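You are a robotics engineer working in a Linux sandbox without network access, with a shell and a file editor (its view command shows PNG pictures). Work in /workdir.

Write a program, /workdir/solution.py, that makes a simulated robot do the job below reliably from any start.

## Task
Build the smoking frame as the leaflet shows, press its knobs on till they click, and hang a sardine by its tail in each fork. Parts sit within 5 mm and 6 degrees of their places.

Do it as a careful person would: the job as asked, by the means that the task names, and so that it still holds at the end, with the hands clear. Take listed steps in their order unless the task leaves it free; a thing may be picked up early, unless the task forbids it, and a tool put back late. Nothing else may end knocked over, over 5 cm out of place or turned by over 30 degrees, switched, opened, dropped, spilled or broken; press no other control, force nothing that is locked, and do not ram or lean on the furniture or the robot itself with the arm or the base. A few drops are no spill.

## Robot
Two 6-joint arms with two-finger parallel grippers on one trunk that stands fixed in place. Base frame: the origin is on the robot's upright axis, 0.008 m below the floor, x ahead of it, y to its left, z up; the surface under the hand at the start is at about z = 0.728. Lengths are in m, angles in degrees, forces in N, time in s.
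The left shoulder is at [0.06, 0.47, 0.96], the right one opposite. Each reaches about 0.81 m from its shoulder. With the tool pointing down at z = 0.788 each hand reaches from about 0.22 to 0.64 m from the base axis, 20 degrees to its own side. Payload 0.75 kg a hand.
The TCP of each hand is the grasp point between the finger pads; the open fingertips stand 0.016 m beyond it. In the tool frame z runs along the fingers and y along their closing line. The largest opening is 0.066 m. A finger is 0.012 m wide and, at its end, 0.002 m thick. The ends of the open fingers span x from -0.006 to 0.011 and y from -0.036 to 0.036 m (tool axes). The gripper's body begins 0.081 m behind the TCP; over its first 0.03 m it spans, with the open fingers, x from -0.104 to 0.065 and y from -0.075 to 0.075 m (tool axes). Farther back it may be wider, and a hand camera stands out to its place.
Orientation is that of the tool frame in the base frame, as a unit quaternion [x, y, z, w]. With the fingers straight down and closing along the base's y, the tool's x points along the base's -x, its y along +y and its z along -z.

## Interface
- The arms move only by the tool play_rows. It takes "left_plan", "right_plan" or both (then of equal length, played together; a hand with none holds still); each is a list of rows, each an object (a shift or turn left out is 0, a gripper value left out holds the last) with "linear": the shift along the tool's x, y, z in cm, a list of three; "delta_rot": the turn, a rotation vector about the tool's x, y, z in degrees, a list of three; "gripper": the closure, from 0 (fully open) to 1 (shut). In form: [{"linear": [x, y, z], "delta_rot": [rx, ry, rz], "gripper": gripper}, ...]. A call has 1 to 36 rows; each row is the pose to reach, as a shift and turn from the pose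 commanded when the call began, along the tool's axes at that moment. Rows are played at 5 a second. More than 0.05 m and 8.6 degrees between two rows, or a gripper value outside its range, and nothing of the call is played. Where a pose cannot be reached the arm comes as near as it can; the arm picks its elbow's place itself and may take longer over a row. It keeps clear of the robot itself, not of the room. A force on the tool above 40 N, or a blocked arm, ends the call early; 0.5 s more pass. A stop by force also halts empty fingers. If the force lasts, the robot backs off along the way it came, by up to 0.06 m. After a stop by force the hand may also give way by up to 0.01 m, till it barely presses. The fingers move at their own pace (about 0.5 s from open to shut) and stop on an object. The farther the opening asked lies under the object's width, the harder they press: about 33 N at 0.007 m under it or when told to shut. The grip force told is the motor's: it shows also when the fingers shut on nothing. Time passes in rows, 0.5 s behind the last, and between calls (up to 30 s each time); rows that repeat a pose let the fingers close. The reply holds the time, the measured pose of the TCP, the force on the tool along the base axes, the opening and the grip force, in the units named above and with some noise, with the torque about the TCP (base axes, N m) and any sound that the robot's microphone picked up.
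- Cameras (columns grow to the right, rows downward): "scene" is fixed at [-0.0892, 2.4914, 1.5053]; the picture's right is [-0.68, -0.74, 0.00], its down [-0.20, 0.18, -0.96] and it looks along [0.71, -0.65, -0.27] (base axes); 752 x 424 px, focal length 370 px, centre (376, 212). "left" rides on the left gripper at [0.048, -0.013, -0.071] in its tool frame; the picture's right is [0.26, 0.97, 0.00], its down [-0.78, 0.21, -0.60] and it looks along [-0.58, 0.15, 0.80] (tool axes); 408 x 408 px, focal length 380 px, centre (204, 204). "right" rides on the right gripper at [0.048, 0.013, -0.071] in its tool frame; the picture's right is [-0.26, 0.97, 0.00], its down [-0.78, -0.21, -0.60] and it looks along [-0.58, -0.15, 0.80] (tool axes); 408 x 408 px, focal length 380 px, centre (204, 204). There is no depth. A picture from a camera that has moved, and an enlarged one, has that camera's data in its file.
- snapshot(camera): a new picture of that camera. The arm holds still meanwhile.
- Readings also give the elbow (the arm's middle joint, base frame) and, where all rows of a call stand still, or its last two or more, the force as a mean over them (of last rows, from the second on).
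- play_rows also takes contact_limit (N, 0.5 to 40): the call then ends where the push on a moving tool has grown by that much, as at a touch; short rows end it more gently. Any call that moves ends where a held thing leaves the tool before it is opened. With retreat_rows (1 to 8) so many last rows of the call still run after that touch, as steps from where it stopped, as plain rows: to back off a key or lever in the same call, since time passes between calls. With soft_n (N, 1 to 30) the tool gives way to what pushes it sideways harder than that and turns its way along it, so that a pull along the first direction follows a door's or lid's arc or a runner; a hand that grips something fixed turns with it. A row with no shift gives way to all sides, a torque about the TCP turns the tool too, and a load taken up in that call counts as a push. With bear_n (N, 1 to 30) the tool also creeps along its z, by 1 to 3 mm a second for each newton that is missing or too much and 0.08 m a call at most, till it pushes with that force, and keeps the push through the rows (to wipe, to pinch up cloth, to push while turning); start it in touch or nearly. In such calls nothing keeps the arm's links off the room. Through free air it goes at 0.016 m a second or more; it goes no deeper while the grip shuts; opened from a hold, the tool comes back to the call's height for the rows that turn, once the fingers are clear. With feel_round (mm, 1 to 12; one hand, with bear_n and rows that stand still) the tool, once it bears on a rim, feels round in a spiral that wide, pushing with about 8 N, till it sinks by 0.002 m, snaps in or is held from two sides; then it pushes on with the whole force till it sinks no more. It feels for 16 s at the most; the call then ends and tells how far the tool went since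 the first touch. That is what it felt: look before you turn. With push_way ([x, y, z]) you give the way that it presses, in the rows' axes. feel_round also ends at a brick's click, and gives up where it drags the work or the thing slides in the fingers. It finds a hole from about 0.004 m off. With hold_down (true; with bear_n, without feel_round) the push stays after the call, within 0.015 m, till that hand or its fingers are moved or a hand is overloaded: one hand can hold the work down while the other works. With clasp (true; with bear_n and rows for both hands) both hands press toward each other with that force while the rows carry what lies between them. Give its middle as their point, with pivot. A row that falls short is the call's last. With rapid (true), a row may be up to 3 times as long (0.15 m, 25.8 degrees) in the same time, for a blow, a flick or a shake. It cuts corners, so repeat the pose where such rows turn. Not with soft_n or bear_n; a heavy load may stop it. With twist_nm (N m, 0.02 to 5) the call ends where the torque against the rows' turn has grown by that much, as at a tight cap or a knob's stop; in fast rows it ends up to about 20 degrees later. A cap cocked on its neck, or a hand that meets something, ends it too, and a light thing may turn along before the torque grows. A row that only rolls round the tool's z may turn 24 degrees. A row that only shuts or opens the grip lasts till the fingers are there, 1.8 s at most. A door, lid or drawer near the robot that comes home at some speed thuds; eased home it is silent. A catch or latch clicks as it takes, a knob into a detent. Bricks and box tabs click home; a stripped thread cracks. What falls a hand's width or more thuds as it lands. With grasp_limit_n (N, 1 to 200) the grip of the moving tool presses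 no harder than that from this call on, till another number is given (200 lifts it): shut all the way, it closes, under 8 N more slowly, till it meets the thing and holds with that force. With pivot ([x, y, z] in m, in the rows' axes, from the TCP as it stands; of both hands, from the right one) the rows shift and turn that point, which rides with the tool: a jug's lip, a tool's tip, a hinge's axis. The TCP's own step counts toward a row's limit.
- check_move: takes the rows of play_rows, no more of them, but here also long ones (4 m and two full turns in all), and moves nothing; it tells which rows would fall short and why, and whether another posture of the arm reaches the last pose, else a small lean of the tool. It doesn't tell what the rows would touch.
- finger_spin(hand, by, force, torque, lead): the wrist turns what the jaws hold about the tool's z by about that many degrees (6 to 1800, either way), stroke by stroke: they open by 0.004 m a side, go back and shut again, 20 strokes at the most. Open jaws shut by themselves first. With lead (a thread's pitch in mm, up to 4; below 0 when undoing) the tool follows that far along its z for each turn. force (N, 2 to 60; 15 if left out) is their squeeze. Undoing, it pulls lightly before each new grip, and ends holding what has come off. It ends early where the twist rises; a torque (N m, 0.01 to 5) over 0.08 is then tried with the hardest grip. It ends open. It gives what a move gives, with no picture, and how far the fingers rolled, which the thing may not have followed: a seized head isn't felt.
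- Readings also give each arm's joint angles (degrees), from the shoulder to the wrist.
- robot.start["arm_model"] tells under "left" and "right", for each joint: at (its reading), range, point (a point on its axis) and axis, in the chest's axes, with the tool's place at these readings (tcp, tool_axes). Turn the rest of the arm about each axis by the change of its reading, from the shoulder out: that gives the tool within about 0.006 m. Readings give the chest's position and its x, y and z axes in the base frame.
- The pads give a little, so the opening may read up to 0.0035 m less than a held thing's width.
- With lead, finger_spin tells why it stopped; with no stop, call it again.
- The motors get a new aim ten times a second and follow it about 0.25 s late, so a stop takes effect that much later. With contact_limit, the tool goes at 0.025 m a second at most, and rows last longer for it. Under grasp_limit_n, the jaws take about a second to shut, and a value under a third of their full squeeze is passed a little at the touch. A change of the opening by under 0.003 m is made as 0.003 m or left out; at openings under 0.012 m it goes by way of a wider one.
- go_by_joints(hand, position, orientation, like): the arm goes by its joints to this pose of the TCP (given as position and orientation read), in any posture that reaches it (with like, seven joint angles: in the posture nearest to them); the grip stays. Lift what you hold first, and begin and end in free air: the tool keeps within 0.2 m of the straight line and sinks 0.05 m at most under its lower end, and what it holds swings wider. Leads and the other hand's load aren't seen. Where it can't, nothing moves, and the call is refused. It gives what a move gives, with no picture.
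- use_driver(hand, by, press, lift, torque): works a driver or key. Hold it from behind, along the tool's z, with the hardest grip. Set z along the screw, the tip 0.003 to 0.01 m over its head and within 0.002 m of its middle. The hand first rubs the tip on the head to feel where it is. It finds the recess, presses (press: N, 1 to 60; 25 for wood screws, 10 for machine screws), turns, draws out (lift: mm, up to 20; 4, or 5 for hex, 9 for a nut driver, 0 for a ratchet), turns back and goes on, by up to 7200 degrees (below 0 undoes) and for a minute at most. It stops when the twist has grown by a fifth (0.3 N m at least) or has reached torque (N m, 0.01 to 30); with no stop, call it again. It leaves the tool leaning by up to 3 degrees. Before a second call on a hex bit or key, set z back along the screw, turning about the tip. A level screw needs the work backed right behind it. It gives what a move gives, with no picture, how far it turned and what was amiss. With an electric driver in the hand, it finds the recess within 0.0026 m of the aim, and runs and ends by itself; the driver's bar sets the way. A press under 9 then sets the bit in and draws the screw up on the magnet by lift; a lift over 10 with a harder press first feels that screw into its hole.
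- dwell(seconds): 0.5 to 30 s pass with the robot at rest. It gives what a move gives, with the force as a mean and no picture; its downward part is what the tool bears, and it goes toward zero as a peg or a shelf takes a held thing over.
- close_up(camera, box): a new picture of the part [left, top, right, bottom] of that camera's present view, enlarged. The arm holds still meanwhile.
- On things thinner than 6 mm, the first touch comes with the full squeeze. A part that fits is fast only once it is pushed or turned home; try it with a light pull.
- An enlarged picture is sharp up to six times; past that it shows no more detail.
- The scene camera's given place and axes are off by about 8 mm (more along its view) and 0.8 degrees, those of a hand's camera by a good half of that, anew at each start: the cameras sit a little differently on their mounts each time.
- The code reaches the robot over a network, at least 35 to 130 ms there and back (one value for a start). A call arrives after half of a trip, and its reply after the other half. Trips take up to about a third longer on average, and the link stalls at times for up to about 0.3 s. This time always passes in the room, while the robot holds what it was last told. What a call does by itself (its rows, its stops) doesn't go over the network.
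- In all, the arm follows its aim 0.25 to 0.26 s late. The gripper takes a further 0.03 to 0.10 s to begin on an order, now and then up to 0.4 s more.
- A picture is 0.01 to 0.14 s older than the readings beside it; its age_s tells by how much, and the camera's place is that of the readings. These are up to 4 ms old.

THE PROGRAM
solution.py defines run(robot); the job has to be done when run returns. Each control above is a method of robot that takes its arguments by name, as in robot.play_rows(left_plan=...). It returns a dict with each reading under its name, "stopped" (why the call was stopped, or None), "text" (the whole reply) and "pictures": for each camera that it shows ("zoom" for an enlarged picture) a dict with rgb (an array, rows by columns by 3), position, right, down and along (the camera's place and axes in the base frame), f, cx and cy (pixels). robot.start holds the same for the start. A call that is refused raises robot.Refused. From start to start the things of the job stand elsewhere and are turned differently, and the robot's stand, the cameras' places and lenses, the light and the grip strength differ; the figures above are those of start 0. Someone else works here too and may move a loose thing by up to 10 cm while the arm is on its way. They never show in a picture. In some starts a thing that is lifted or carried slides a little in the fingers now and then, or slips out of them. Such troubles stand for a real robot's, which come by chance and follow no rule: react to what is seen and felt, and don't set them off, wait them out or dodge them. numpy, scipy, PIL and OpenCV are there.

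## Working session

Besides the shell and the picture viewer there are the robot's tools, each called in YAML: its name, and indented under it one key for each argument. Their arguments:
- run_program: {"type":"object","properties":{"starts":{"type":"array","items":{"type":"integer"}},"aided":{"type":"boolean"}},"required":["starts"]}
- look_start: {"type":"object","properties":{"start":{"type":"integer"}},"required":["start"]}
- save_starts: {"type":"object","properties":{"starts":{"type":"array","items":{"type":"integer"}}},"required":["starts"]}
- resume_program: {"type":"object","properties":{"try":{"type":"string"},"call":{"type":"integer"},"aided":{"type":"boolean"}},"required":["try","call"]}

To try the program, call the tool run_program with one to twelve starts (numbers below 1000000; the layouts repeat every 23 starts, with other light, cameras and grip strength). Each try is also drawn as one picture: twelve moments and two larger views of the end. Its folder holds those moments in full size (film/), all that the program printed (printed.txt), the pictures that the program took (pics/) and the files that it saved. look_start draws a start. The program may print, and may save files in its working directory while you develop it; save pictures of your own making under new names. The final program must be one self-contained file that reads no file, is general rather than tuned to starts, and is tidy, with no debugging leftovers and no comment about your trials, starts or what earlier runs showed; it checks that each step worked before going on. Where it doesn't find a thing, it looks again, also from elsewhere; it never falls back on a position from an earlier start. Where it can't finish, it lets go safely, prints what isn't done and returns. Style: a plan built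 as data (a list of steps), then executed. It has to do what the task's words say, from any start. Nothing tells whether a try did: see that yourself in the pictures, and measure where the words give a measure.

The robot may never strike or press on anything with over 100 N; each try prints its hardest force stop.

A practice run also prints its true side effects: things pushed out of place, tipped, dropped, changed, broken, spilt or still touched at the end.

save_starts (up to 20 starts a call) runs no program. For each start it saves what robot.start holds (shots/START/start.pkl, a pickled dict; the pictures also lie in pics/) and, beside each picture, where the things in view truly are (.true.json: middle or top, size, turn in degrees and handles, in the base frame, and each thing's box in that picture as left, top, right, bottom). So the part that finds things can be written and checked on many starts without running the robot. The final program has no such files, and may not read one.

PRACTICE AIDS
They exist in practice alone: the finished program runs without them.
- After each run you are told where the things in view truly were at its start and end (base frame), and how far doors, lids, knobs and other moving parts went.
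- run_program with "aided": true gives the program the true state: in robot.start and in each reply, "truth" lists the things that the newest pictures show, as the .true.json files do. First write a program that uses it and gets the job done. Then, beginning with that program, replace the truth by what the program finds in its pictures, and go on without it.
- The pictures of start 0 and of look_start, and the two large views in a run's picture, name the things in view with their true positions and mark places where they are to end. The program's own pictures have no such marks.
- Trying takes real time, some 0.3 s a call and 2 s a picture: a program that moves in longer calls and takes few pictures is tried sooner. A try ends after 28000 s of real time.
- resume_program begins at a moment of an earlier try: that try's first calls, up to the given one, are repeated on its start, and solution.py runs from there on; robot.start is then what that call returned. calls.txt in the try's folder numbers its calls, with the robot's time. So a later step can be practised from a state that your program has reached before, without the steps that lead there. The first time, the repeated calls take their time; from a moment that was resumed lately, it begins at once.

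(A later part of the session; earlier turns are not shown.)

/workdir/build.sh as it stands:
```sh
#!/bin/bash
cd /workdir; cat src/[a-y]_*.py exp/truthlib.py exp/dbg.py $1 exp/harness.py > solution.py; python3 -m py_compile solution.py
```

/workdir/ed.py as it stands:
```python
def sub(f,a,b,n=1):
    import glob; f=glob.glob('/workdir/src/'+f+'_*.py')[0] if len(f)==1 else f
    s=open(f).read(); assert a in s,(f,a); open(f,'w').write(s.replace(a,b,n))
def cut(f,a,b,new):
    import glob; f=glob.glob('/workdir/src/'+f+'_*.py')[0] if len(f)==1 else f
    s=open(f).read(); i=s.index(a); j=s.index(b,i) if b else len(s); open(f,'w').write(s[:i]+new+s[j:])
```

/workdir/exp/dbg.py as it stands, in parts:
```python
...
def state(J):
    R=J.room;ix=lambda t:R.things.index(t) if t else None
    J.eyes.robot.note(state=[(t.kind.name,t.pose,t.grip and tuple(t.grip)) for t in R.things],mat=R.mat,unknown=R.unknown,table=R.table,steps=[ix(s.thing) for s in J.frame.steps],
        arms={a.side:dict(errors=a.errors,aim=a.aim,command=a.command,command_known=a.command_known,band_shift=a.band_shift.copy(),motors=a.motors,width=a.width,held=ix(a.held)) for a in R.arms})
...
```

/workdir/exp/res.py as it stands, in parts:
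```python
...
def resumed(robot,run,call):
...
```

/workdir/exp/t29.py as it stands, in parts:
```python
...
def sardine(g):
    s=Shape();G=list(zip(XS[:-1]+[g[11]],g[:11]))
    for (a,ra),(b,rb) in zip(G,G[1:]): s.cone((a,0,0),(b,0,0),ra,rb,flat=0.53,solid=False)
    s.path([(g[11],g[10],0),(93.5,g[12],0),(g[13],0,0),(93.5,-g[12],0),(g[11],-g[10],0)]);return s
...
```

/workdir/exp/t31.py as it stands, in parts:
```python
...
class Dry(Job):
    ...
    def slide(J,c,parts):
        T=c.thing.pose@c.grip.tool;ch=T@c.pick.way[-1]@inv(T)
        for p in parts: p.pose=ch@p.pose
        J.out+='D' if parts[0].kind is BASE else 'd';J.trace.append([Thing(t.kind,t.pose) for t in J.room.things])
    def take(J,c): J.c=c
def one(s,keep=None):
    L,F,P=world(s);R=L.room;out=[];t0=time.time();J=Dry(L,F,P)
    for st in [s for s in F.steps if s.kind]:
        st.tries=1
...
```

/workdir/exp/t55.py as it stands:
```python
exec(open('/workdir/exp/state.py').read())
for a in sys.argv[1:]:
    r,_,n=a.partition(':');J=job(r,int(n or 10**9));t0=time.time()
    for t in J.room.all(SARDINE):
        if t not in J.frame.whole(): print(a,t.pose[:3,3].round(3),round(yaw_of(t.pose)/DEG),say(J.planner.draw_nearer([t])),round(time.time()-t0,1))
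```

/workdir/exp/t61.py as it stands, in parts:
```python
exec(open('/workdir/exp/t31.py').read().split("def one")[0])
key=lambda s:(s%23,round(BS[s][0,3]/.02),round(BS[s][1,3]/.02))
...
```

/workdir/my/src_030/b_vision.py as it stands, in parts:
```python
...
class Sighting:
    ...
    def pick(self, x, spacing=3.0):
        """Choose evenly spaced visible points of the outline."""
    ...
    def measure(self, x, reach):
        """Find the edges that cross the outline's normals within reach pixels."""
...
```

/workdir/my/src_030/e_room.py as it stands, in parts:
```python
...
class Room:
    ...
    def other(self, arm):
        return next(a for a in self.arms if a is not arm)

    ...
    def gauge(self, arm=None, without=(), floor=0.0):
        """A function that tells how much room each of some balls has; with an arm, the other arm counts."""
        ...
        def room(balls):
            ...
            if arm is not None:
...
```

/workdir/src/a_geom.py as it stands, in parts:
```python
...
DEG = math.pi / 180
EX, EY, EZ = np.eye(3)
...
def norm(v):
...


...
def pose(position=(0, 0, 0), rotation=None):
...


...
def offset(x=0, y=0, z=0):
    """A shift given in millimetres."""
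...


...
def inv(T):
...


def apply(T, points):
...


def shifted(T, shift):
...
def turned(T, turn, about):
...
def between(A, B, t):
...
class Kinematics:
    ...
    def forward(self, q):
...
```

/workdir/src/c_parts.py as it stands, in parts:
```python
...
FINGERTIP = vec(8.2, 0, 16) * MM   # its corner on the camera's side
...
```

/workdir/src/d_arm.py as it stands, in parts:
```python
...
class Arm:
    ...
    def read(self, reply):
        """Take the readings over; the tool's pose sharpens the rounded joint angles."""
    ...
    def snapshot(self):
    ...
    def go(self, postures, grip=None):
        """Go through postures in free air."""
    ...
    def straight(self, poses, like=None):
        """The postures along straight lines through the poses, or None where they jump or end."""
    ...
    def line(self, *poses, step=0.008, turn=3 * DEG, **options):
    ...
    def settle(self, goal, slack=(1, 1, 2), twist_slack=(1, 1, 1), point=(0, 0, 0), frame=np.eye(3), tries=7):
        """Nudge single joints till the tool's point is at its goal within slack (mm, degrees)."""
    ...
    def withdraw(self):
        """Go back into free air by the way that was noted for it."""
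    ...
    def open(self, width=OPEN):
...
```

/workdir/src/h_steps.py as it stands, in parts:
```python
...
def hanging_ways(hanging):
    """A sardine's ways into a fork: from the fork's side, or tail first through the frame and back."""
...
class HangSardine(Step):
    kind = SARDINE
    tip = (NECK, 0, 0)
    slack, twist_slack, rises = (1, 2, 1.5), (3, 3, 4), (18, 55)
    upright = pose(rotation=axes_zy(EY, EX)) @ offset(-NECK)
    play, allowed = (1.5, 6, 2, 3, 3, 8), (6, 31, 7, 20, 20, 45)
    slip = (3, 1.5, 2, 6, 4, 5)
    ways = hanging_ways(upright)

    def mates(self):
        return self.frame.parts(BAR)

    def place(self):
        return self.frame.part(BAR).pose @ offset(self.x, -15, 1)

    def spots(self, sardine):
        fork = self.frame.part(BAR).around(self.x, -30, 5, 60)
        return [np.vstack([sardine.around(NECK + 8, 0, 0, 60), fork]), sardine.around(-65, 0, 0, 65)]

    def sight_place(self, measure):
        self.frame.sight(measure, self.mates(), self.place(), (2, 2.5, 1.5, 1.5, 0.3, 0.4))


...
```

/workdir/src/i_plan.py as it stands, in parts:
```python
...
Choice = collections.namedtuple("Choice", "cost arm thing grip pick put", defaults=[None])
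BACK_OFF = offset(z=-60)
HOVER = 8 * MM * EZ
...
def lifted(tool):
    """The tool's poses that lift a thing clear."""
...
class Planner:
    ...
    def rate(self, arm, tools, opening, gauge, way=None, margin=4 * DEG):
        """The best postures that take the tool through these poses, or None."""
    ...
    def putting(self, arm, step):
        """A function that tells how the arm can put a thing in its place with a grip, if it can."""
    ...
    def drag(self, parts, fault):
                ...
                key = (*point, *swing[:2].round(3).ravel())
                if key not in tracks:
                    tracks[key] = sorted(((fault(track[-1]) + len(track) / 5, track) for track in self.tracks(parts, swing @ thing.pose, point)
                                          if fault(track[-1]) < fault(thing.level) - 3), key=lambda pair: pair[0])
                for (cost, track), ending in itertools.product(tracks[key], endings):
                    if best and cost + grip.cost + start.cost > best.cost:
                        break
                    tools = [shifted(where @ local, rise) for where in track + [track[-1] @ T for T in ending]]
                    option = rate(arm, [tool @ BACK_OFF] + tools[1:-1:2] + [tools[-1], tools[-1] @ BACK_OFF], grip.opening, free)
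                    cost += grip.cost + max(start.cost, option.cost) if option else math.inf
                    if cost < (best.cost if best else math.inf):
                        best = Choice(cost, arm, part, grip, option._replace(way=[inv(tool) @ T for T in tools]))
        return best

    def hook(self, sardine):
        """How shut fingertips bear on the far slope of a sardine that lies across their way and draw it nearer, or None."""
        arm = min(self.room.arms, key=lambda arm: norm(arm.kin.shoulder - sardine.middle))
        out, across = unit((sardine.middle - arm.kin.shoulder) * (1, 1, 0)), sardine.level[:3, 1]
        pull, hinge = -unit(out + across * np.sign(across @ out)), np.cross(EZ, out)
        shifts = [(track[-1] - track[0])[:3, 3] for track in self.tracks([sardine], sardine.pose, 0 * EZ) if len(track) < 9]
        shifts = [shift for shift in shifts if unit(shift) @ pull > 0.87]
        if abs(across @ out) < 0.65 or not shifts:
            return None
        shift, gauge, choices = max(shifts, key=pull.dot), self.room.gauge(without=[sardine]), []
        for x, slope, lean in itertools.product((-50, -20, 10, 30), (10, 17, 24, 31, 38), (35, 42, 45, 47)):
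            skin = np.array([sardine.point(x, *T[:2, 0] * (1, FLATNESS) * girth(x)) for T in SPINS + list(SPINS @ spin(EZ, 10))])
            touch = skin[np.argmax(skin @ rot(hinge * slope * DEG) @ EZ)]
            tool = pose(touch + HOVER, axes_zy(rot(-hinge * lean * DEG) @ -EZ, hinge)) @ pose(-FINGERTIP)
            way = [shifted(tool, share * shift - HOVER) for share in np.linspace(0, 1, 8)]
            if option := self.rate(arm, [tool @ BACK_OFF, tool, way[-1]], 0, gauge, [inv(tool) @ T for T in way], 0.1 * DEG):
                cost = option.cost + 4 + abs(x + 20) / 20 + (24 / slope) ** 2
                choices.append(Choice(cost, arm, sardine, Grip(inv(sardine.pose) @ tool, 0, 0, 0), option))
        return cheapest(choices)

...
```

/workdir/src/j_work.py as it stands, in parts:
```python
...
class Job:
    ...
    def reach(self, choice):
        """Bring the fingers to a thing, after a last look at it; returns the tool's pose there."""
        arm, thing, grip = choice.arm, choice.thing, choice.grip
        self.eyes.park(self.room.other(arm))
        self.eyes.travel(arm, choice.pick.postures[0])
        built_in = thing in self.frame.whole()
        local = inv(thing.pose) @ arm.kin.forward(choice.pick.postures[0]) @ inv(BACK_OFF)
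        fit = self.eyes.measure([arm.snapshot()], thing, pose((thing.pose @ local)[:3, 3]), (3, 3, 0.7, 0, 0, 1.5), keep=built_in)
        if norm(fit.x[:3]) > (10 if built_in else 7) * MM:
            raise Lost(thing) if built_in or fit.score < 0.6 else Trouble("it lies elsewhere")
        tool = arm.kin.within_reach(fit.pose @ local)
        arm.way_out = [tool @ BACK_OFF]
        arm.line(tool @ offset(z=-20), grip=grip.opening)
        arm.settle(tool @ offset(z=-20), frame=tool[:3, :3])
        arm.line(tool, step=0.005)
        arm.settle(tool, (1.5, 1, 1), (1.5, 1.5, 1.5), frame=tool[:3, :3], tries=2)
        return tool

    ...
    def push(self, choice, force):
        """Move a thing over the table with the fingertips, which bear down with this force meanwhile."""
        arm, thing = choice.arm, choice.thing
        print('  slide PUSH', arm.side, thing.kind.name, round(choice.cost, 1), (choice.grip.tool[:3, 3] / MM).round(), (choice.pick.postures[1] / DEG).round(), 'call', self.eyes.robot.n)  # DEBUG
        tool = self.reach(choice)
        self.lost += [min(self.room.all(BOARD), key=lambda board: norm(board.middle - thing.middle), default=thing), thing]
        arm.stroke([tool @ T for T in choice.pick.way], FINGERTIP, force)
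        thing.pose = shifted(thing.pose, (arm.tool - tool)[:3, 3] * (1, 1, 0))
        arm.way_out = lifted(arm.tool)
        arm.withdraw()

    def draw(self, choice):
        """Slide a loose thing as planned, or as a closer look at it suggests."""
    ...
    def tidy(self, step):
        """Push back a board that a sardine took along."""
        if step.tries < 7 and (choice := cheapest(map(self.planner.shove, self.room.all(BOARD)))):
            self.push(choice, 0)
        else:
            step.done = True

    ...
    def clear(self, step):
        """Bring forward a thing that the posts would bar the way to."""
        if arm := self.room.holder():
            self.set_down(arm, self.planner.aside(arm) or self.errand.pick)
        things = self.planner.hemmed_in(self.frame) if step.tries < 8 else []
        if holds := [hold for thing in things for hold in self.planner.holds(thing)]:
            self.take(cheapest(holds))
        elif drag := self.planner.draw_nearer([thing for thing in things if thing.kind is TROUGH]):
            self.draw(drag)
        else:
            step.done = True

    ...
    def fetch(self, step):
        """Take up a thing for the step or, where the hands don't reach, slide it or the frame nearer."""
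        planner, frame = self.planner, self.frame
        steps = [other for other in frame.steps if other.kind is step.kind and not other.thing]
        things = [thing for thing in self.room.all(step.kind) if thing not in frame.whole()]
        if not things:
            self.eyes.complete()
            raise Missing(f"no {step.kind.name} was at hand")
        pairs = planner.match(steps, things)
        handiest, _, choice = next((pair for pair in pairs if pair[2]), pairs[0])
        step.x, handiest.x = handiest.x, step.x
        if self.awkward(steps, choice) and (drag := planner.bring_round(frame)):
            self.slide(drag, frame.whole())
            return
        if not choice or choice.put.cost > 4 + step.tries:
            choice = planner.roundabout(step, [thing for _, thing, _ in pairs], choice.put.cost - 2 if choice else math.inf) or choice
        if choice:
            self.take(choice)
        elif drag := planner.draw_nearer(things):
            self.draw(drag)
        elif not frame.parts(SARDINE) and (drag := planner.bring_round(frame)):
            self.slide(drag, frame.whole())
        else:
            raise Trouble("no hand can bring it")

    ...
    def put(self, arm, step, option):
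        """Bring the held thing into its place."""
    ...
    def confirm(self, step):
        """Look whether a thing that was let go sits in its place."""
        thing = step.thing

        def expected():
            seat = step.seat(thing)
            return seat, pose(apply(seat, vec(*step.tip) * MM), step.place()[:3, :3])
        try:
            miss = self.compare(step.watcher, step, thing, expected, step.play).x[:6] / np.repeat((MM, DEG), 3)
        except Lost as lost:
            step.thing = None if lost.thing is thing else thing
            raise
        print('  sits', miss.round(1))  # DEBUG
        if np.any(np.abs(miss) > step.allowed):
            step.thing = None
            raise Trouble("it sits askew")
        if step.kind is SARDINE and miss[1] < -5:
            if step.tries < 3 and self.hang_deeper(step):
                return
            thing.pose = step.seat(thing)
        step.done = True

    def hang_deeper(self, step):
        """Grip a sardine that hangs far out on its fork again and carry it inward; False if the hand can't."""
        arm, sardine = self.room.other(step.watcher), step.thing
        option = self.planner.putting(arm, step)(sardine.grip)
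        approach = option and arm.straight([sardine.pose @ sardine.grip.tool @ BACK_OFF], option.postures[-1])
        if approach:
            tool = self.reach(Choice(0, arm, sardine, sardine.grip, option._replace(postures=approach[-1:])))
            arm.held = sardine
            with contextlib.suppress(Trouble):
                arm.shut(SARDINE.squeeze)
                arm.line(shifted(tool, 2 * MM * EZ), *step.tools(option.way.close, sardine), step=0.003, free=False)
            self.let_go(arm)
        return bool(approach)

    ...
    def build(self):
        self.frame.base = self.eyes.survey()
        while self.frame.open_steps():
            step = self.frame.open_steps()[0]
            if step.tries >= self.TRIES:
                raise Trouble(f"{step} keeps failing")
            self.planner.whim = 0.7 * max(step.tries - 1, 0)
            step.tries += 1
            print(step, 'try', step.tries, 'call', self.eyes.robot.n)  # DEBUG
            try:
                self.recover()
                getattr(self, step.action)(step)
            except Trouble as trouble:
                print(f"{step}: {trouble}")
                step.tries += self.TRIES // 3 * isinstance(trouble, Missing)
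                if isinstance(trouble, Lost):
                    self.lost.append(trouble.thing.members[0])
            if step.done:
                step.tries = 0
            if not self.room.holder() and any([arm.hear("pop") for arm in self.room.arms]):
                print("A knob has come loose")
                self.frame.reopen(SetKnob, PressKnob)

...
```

```bash
cd /workdir && cat > /tmp/e.py <<'E'
from ed import *
cut('j','''        local = inv(thing.pose) @ arm.kin.forward(choice.pick.postures[0])''','''        if norm(fit.x[:3]) > (10''','''        start, local = (inv(thing.pose) @ arm.kin.forward(q) for q in choice.pick.postures[:2])
        fit = self.eyes.measure([arm.snapshot()], thing, pose((thing.pose @ local)[:3, 3]), (3, 3, 0.7, 0, 0, 1.5), keep=built_in)
''')
sub('j','''        arm.way_out = [tool @ BACK_OFF]
        arm.line(tool @ offset(z=-20), grip=grip.opening)
        arm.settle(tool @ offset(z=-20), frame=tool[:3, :3])
''','''        near, arm.way_out = between(tool, fit.pose @ start, 1 / 3), [fit.pose @ start]
        arm.line(near, grip=grip.opening)
        arm.settle(near, frame=tool[:3, :3])
''')
sub('j','''        option = self.planner.putting(arm, step)(sardine.grip)
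        approach = option and arm.straight([sardine.pose @ sardine.grip.tool @ BACK_OFF], option.postures[-1])
        if approach:
            tool = self.reach(Choice(0, arm, sardine, sardine.grip, option._replace(postures=approach[-1:])))
''','''        option, tool = self.planner.putting(arm, step)(sardine.grip), sardine.pose @ sardine.grip.tool
        approach = option and self.planner.rate(arm, [tool @ BACK_OFF, tool], sardine.grip.opening, self.room.gauge(without=[sardine]))
        if approach:
            tool = self.reach(Choice(0, arm, sardine, sardine.grip, approach))
''')
sub('i','''[tool @ BACK_OFF] + tools[1:-1:2] +''','''[tool @ BACK_OFF, tool] + tools[2:-1:2] +''')
sub('i','''            way = [shifted(tool, share * shift - HOVER) for share in np.linspace(0, 1, 8)]
            if option := self.rate(arm, [tool @ BACK_OFF, tool, way[-1]], 0, gauge, [inv(tool) @ T for T in way], 0.1 * DEG):
''','''            way = [shifted(turned(tool, hinge * share * 14 * DEG, touch + HOVER), share * shift - HOVER) for share in np.linspace(0, 1, 8)]
            tools = [shifted(tool, 0.05 * EZ - 0.015 * out), tool, way[-1], shifted(way[-1], 0.05 * EZ)]
            if option := self.rate(arm, tools, 0, gauge, [inv(tool) @ T for T in way], 0.1 * DEG):
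''')
sub('j','''        arm.way_out = lifted(arm.tool)
        arm.withdraw()

    def draw''','''        arm.way_out = [shifted(arm.tool, 0.05 * EZ)]
        arm.withdraw()

    def draw''')
E
PYTHONPATH=. python3 /tmp/e.py; python3 exp/t55.py 030_start15:737 030_start15 030_start16:788 030_start16 029_start3:760 | grep -v "0.323"; sed -n '/def reach/,/return tool/p' src/j_work.py
```

```text
030_start15:737 [ 0.743 -0.315  0.727] 116 right sardine cost 5.6 at [-19.  -8.  31.] skew 77 lean/roll [-42.   0.] q [11. 68. 43.  2. 27. -3.] n 8 0.8
030_start15 [ 0.753 -0.319  0.725] 100 right sardine cost 5.8 at [-21.  -7.  31.] skew -88 lean/roll [-45.  -0.] q [10. 68. 45.  4. 22. -5.] n 8 0.5
030_start16:788 [ 0.762 -0.403  0.727] 78 right sardine cost 5.3 at [-24.   3.  31.] skew -72 lean/roll [-42.   0.] q [ 3. 66. 48.  4. 24. -5.] n 8 0.8
030_start16 [ 0.769 -0.406  0.72 ] 91 right sardine cost 6.1 at [-22.  -7.  31.] skew -85 lean/roll [-45.  -0.] q [ 3. 70. 43.  4. 22. -5.] n 8 0.4
029_start3:760 [ 0.752 -0.377  0.731] -74 right sardine cost 5.3 at [-21.   8.  31.] skew 82 lean/roll [-42.  -0.] q [10. 65. 48. -4. 25.  5.] n 8 0.6
    def reach(self, choice):
        """Bring the fingers to a thing, after a last look at it; returns the tool's pose there."""
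        arm, thing, grip = choice.arm, choice.thing, choice.grip
        self.eyes.park(self.room.other(arm))
        self.eyes.travel(arm, choice.pick.postures[0])
        built_in = thing in self.frame.whole()
        start, local = (inv(thing.pose) @ arm.kin.forward(q) for q in choice.pick.postures[:2])
        fit = self.eyes.measure([arm.snapshot()], thing, pose((thing.pose @ local)[:3, 3]), (3, 3, 0.7, 0, 0, 1.5), keep=built_in)
        if norm(fit.x[:3]) > (10 if built_in else 7) * MM:
            raise Lost(thing) if built_in or fit.score < 0.6 else Trouble("it lies elsewhere")
        tool = arm.kin.within_reach(fit.pose @ local)
        near, arm.way_out = between(tool, fit.pose @ start, 1 / 3), [fit.pose @ start]
        arm.line(near, grip=grip.opening)
        arm.settle(near, frame=tool[:3, :3])
        arm.line(tool, step=0.005)
        arm.settle(tool, (1.5, 1, 1), (1.5, 1.5, 1.5), frame=tool[:3, :3], tries=2)
        return tool
```

```bash
cd /workdir && cat > /tmp/e.py <<'E'
from ed import *
sub('i','''[shifted(tool, 0.05 * EZ - 0.015 * out), tool,''','''[turned(tool, hinge * 9 * DEG, touch) @ BACK_OFF, tool,''')
sub('exp/t31.py','''    def take(J,c): J.c=c''','''    def take(J,c): J.c=c
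    def draw(J,c):
        if c.grip.width: return J.slide(c,[c.thing])
        T=c.thing.pose@c.grip.tool;c.thing.pose=shifted(c.thing.pose,(apply(T@c.pick.way[-1],FINGERTIP)-apply(T,FINGERTIP))*(1,1,0));J.out+='h' ''')
E
PYTHONPATH=. python3 /tmp/e.py; python3 exp/t55.py 030_start15:737 030_start15 030_start16:788 030_start16 029_start3:760 | grep -v "0.323"; python3 exp/t31.py 11 87 45 18 15 16 59 65
cat > exp/go.py <<'E'
_run0=run
def run(robot):
    global Job
    r,c=next(v for k,v in RES.items() if abs(k-robot.start['time_s'])<12)
    J=resumed(robot,r,c);K=Job;Job=lambda robot:J
    _run0(robot)
E
cat > exp/res.sh <<'E'
#!/bin/bash
# res.sh run:call ... : build a program that goes on from these moments
cd /workdir; python3 - "$@" > exp/_res.py <<'P'
import sys
R={}
for a in sys.argv[1:]:
    r,c=a.split(':');R[float(open(f'runs/{r}/calls.txt').read().split('\n')[int(c)-1].split()[1])]=(r,int(c))
print('RES=',R)
P
cat exp/_res.py; ./build.sh "exp/res.py exp/_res.py exp/go.py"
E
chmod +x exp/res.sh; grep "fork bar.*try 1 call" runs/030_start11/out.txt; sed -i 's/unknown=R.unknown,table=R.table,steps/unknown=R.unknown,table=R.table,daylight=J.eyes.daylight,steps/' exp/dbg.py; exp/res.sh 030_start15:737 030_start16:788
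```

```text
030_start15:737 [ 0.743 -0.315  0.727] 116 right sardine cost 5.6 at [-19.  -8.  31.] skew 77 lean/roll [-42.   0.] q [11. 68. 43.  2. 27. -3.] n 8 0.8
030_start15 [ 0.753 -0.319  0.725] 100 right sardine cost 5.8 at [-21.  -7.  31.] skew -88 lean/roll [-45.  -0.] q [10. 68. 45.  4. 22. -5.] n 8 0.5
030_start16:788 [ 0.762 -0.403  0.727] 78 right sardine cost 5.3 at [-24.   3.  31.] skew -72 lean/roll [-42.   0.] q [ 3. 66. 48.  4. 24. -5.] n 8 0.8
030_start16 [ 0.769 -0.406  0.72 ] 91 right sardine cost 6.1 at [-22.  -7.  31.] skew -85 lean/roll [-45.  -0.] q [ 3. 70. 43.  4. 22. -5.] n 8 0.4
029_start3:760 [ 0.752 -0.377  0.731] -74 right sardine cost 5.3 at [-21.   8.  31.] skew 82 lean/roll [-42.  -0.] q [10. 65. 48. -4. 25.  5.] n 8 0.6
 11 L11 0.46 +0.03  -89 l7 r2 l0 PIK l5 l1 r0 l1 r1 l1 r1 l1 r2 21s
 87 L18 0.60 -0.06 -179 DDr1 PUT r5 Dr6 r2 r1 rel l1 l2 r5 r5 dPUT PUT -> 0.51 -0.13 -161 30s
 45 L22 0.59 -0.52  -19 DDr1 r2 r0 r1 r4 r0 r2 r0 r2 r0 r5 r1 r1 -> 0.53 -0.51 -54 23s
 18 L18 0.62 +0.29 -179 DDDl0 l1 l1 l0 l2 l1 l1 l0 l3 l1 rel dl1 hhrel -> 0.53 0.48 -120 30s
 15 L15 0.53 -0.01  -83 l1 r1 l2 r3 Dl4 l1 r1 l1 r1 l1 r1 l1 hdr4 -> 0.49 0.02 -96 21s
the fork bar at +0 mm along the frame try 1 call 334
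RES= {1697.9: ('030_start15', 737), 1822.0: ('030_start16', 788)}multiprocessing.pool.RemoteTraceback: 
"""
Traceback (most recent call last):
  File "/workdir/exp/t31.py", line 31, in one
    if not J.c: J.fetch(st)
                ~~~~~~~^^^^
  File "/workdir/src/j_work.py", line 140, in fetch
    elif drag := planner.draw_nearer(things):
                 ~~~~~~~~~~~~~~~~~~~^^^^^^^^
  File "/workdir/src/i_plan.py", line 263, in draw_nearer
    if not self.holds(thing) and (choice := cheapest([self.drag([thing], fault), thing.kind is SARDINE and self.hook(thing)])):
                                                      ~~~~~~~~~^^^^^^^^^^^^^^^^
  File "/workdir/src/i_plan.py", line 195, in drag
    for grip, swing in self.handles(part) if part is thing or part.kind is POST else ():
                       ~~~~~~~~~~~~^^^^^^
  File "/workdir/src/i_plan.py", line 157, in handles
    bite = self.bite(thing, grip, shifted(tool, -min(self.room.headroom(tool, grip.width + 5 * MM), 0) * EZ))
                                                     ~~~~~~~~~~~~~~~~~~^^^^^^^^^^^^^^^^^^^^^^^^^^^
  File "/workdir/src/e_room.py", line 74, in headroom
    over = distances(boards, balls[:, :3] * (1, 1, 0) + (self.table + 5 * MM) * EZ) < balls[:, 3] + 2 * MM
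           ~~~~~~~~~^^^^^^^^^^^^^^^^^^^^^^^^^^^^^^^^^^^^^^^^^^^^^^^^^^^^^^^^^^^^^^^
  File "/workdir/src/e_room.py", line 29, in distances
    frames, halves = blocks
    ^^^^^^^^^^^^^^
ValueError: not enough values to unpack (expected 2, got 0)
"""

The above exception was the direct cause of the following exception:

Traceback (most recent call last):
  File "/workdir/exp/t31.py", line 48, in <module>
    for r in p.imap(one,ss): print(r,flush=True)
             ~~~~~~^^^^^^^^
ValueError: not enough values to unpack (expected 2, got 0)
```

resume_program:
  try: "030_start16"
  call: 788
  aided: true

```text
start 16: the program ran to its end; ended at 2528 s after 281 calls; force stops 0; side effects: none; picture: runs/033_start16/film.png
truly, at the start (base frame, m): frame base middle [0.545, -0.012, 0.729], turned -85.0 degrees; frame post middle [0.279, 0.288, 0.728], turned 7.0 degrees; drip trough middle [0.407, 0.051, 0.723], turned -72.0 degrees; frame post middle [0.361, -0.431, 0.728], turned -179.0 degrees; drip trough middle [0.439, -0.141, 0.723], turned -79.0 degrees; fork bar middle [0.319, -0.043, 0.73], turned -84.0 degrees; brined sardine middle [0.434, 0.316, 0.73], turned 100.0 degrees; brined sardine middle [0.5, 0.325, 0.73], turned 95.0 degrees; brined sardine middle [0.578, 0.36, 0.73], turned 115.0 degrees; brined sardine middle [0.593, -0.381, 0.73], turned -78.0 degrees; brined sardine middle [0.658, -0.371, 0.73], turned -83.0 degrees; brined sardine middle [0.772, -0.397, 0.727], turned 79.0 degrees; lock knob middle [0.362, 0.234, 0.726], turned 68.0 degrees; lock knob middle [0.408, -0.295, 0.726], turned -102.0 degrees; bar rest middle [0.339, -0.041, 0.718], turned -84.0 degrees; post cradle middle [0.36, -0.418, 0.72],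 turned -89.0 degrees
truly, at the end (base frame, m): frame base middle [0.501, -0.01, 0.729], turned -98.0 degrees; drip trough middle [0.503, 0.078, 0.731], turned -98.0 degrees; frame post middle [0.503, -0.202, 0.836], turned 8.0 degrees; drip trough middle [0.48, -0.094, 0.731], turned -98.0 degrees; fork bar middle [0.508, -0.011, 0.934], turned -98.0 degrees; brined sardine middle [0.529, 0.074, 0.865], turned -6.0 degrees; brined sardine middle [0.537, 0.131, 0.865], turned -4.0 degrees; brined sardine middle [0.52, 0.016, 0.865], turned -5.0 degrees; brined sardine middle [0.496, -0.156, 0.865], turned -7.0 degrees; brined sardine middle [0.497, -0.097, 0.866], turned 1.0 degrees; brined sardine middle [0.51, -0.041, 0.865], turned 0.0 degrees; lock knob middle [0.557, 0.174, 0.953], turned 133.0 degrees; lock knob middle [0.502, -0.202, 0.953], turned -161.0 degrees
```

```bash
cd /workdir && cut -c1-150 runs/033_start16/out.txt | grep -vE "^    (sardine|settle)|lag|haul" | head -70
```

```text
the sardine at +29 mm along the frame try 1 call 0
     inspected 0.37 [ 0.7617 -0.4056  0.7264] [-0.3 -3.  -0.3] [-6.6519 41.5193]
the sardine at +29 mm along the frame: the sardine is not to be seen where it was expected
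the sardine at +29 mm along the frame try 2 call 8
  sweep 5 18
     inspected 0.68 [ 0.7723 -0.403   0.7188] [-0.7 -0.6  1.4] [-1.2266  0.0103]
  slide PUSH right sardine 7.4 [-21.  -5.  32.] [ 3. 69. 45.  5. 19. -6.] call 22
    fit 24 sardine [ 0.  -0.7  0.2 -0.  -0.   0.1] 0.73
the sardine at +29 mm along the frame try 3 call 32
  sweep 5 44
    board 0.97 0.12 [ 0.6094 -0.3684  0.7116]
  sweep 5 54
     inspected 0.7 [ 0.7666 -0.4018  0.7192] [ 0.  -0.3  0. ] [-1.6017  0.3247]
  slide PUSH right sardine 6.6 [-21.  -6.  32.] [ 4. 69. 45.  4. 21. -5.] call 58
    fit 60 sardine [-0.1 -0.6 -0.  -0.   0.   0.1] 0.72
the sardine at +29 mm along the frame try 4 call 65
  sweep 5 76
    board 0.97 0.08 [ 0.6032 -0.3676  0.7117]
  sweep 5 86
     inspected 0.69 [ 0.7241 -0.4018  0.7196] [-0.2 -1.   0.9] [-1.4389 -0.413 ]
  slide PUSH right sardine 5.2 [-21. -13.  30.] [ 4. 63. 53.  3. 29. -4.] call 90
    fit 92 sardine [ 0.   0.1  0.   0.   0.  -0.2] 0.8
the sardine at +29 mm along the frame try 5 call 99
  sweep 5 116
    board 0.96 0.0 [ 0.5447 -0.3573  0.7117]
  sweep 5 126
     inspected 0.65 [ 0.6475 -0.4043  0.7208] [ 0.8  0.5 -1.3] [-0.6716 25.303 ]
  slide right sardine 4.0 [-71.   6.   8.] [39.717  14.6772] [-10.  60.  61.  37.  58.  97.] call 130
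    fit 133 sardine [-0.2  0.1 -0.6 -0.   0.  -0.3] 0.59
    shut 28.8
  slid [ 0.656  -0.4274  0.7203] 79.69861404253365
the sardine at +29 mm along the frame try 6 call 147
  sweep 5 158
    fit 160 sardine [ 0.2 -0.2 -0.1 -0.  -0.  -0.2] 0.68
    shut 32.6
  put 29 right None call 169
the sardine at +29 mm along the frame try 7 call 174
    fit 177 sardine [ 2.3 -0.5 -0.4  0.  -0.   1.2] 0.69
    shut 32.6
  put 29 right (np.float64(2.3), array([ 62.,  56.,  72.,  85., -70., -53.])) call 182
    fit 192 anchor [ 0.9 -0.2 -0.7  0.3 -0.1  0.1] 0.77
    fit 192 sardine [-3.   0.6  1.4 -0.9  1.3  0.2] 0.72
  hover off 2.5 2.1
    fit 207 anchor [-0.4 -0.7 -0.1  0.1  0.   0.1] 0.76
    fit 207 sardine [ 0.7 -0.4  0.2  0.3 -0.3  0.5] 0.74
  end off 1.8 [1.4863 0.5779]
    fit 219 anchor [ 0.3 -0.2 -0.4  1.   0.1  0. ] 0.74
    fit 219 sardine [ 0.  -0.1 -0.4 -3.6 -0.3 -1.8] 0.73
  sits [ 0.  -0.1 -0.4 -3.6 -0.3 -1.8]
the return of the boards try 1 call 219
  slide PUSH right board -104.6 [  0. 112.  20.] [ 20.  36. 108.   0.  36.  31.] call 219
    fit 225 board [-0.6 -0.3  1.2 -0.  -0.   0.3] 0.91
the return of the boards try 2 call 232
  sweep 5 243
    board 0.97 0.0 [ 0.6483 -0.3746  0.7117]
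the last look at the sardines try 1 call 243
the sardine at -145 mm along the frame try 1 call 243
    fit 249 anchor [ 0.4 -0.   0.2  0.3 -0.1 -0.2] 0.73
    fit 249 sardine [-0.1  1.3 -0.6 -3.5 -0.2 -1.1] 0.82
  sits [-0.1  1.3 -0.6 -3.5 -0.2 -1.1]
the sardine at +145 mm along the frame try 1 call 249
    fit 256 anchor [ 0.1 -0.6  0.2 -0.  -0.3  0.4] 0.62
    fit 256 sardine [ 0.1  3.9 -1.2 -3.2  0.1 -1.5] 0.67
  sits [ 0.1  3.9 -1.2 -3.2  0.1 -1.5]
the sardine at -87 mm along the frame try 1 call 256
    fit 261 anchor [-1.4  0.6  1.3  0.2  0.2 -0.2] 0.74
    fit 261 sardine [-0.3  2.3 -0.6 -3.5 -0.1 -0.6] 0.74
  sits [-0.3  2.3 -0.6 -3.5 -0.1 -0.6]
the sardine at -29 mm along the frame try 1 call 261
    fit 267 anchor [ 0.8  1.4 -0.5  0.3  0.1 -0.1] 0.7
```

```bash
cd /workdir && cat > /tmp/e.py <<'E'
from ed import *
sub('j','''            step.tries += 1
''','''            step.tries += 0.5
''')
sub('j','''                step.tries += self.TRIES // 3 * isinstance(trouble, Missing)
''','''                step.tries += self.TRIES / 3 if isinstance(trouble, Missing) else 0.5
''')
sub('j','''choice.put.cost > 4 + step.tries''','''choice.put.cost > 4 + 2 * step.tries''')
sub('j','''if step.tries < 3 and self.hang_deeper''','''if step.redone < 2 and self.hang_deeper''')
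sub('j','''        arm, sardine = self.room.other(step.watcher), step.thing
''','''        arm, sardine = self.room.other(step.watcher), step.thing
        step.redone += 1
''')
sub('h','''    ways = hanging_ways(upright)
''','''    ways = hanging_ways(upright)
    redone = 0
''')
sub('j','''if step.tries < 8 else []''','''if step.tries < 5 else []''')
sub('j','''if step.tries < 7 and (choice''','''if step.tries < 5 and (choice''')
E
PYTHONPATH=. python3 /tmp/e.py; ./build.sh exp/none.py; rm -rf my/src_030; cp -r src my/src_034
```

```text
(no output)
```

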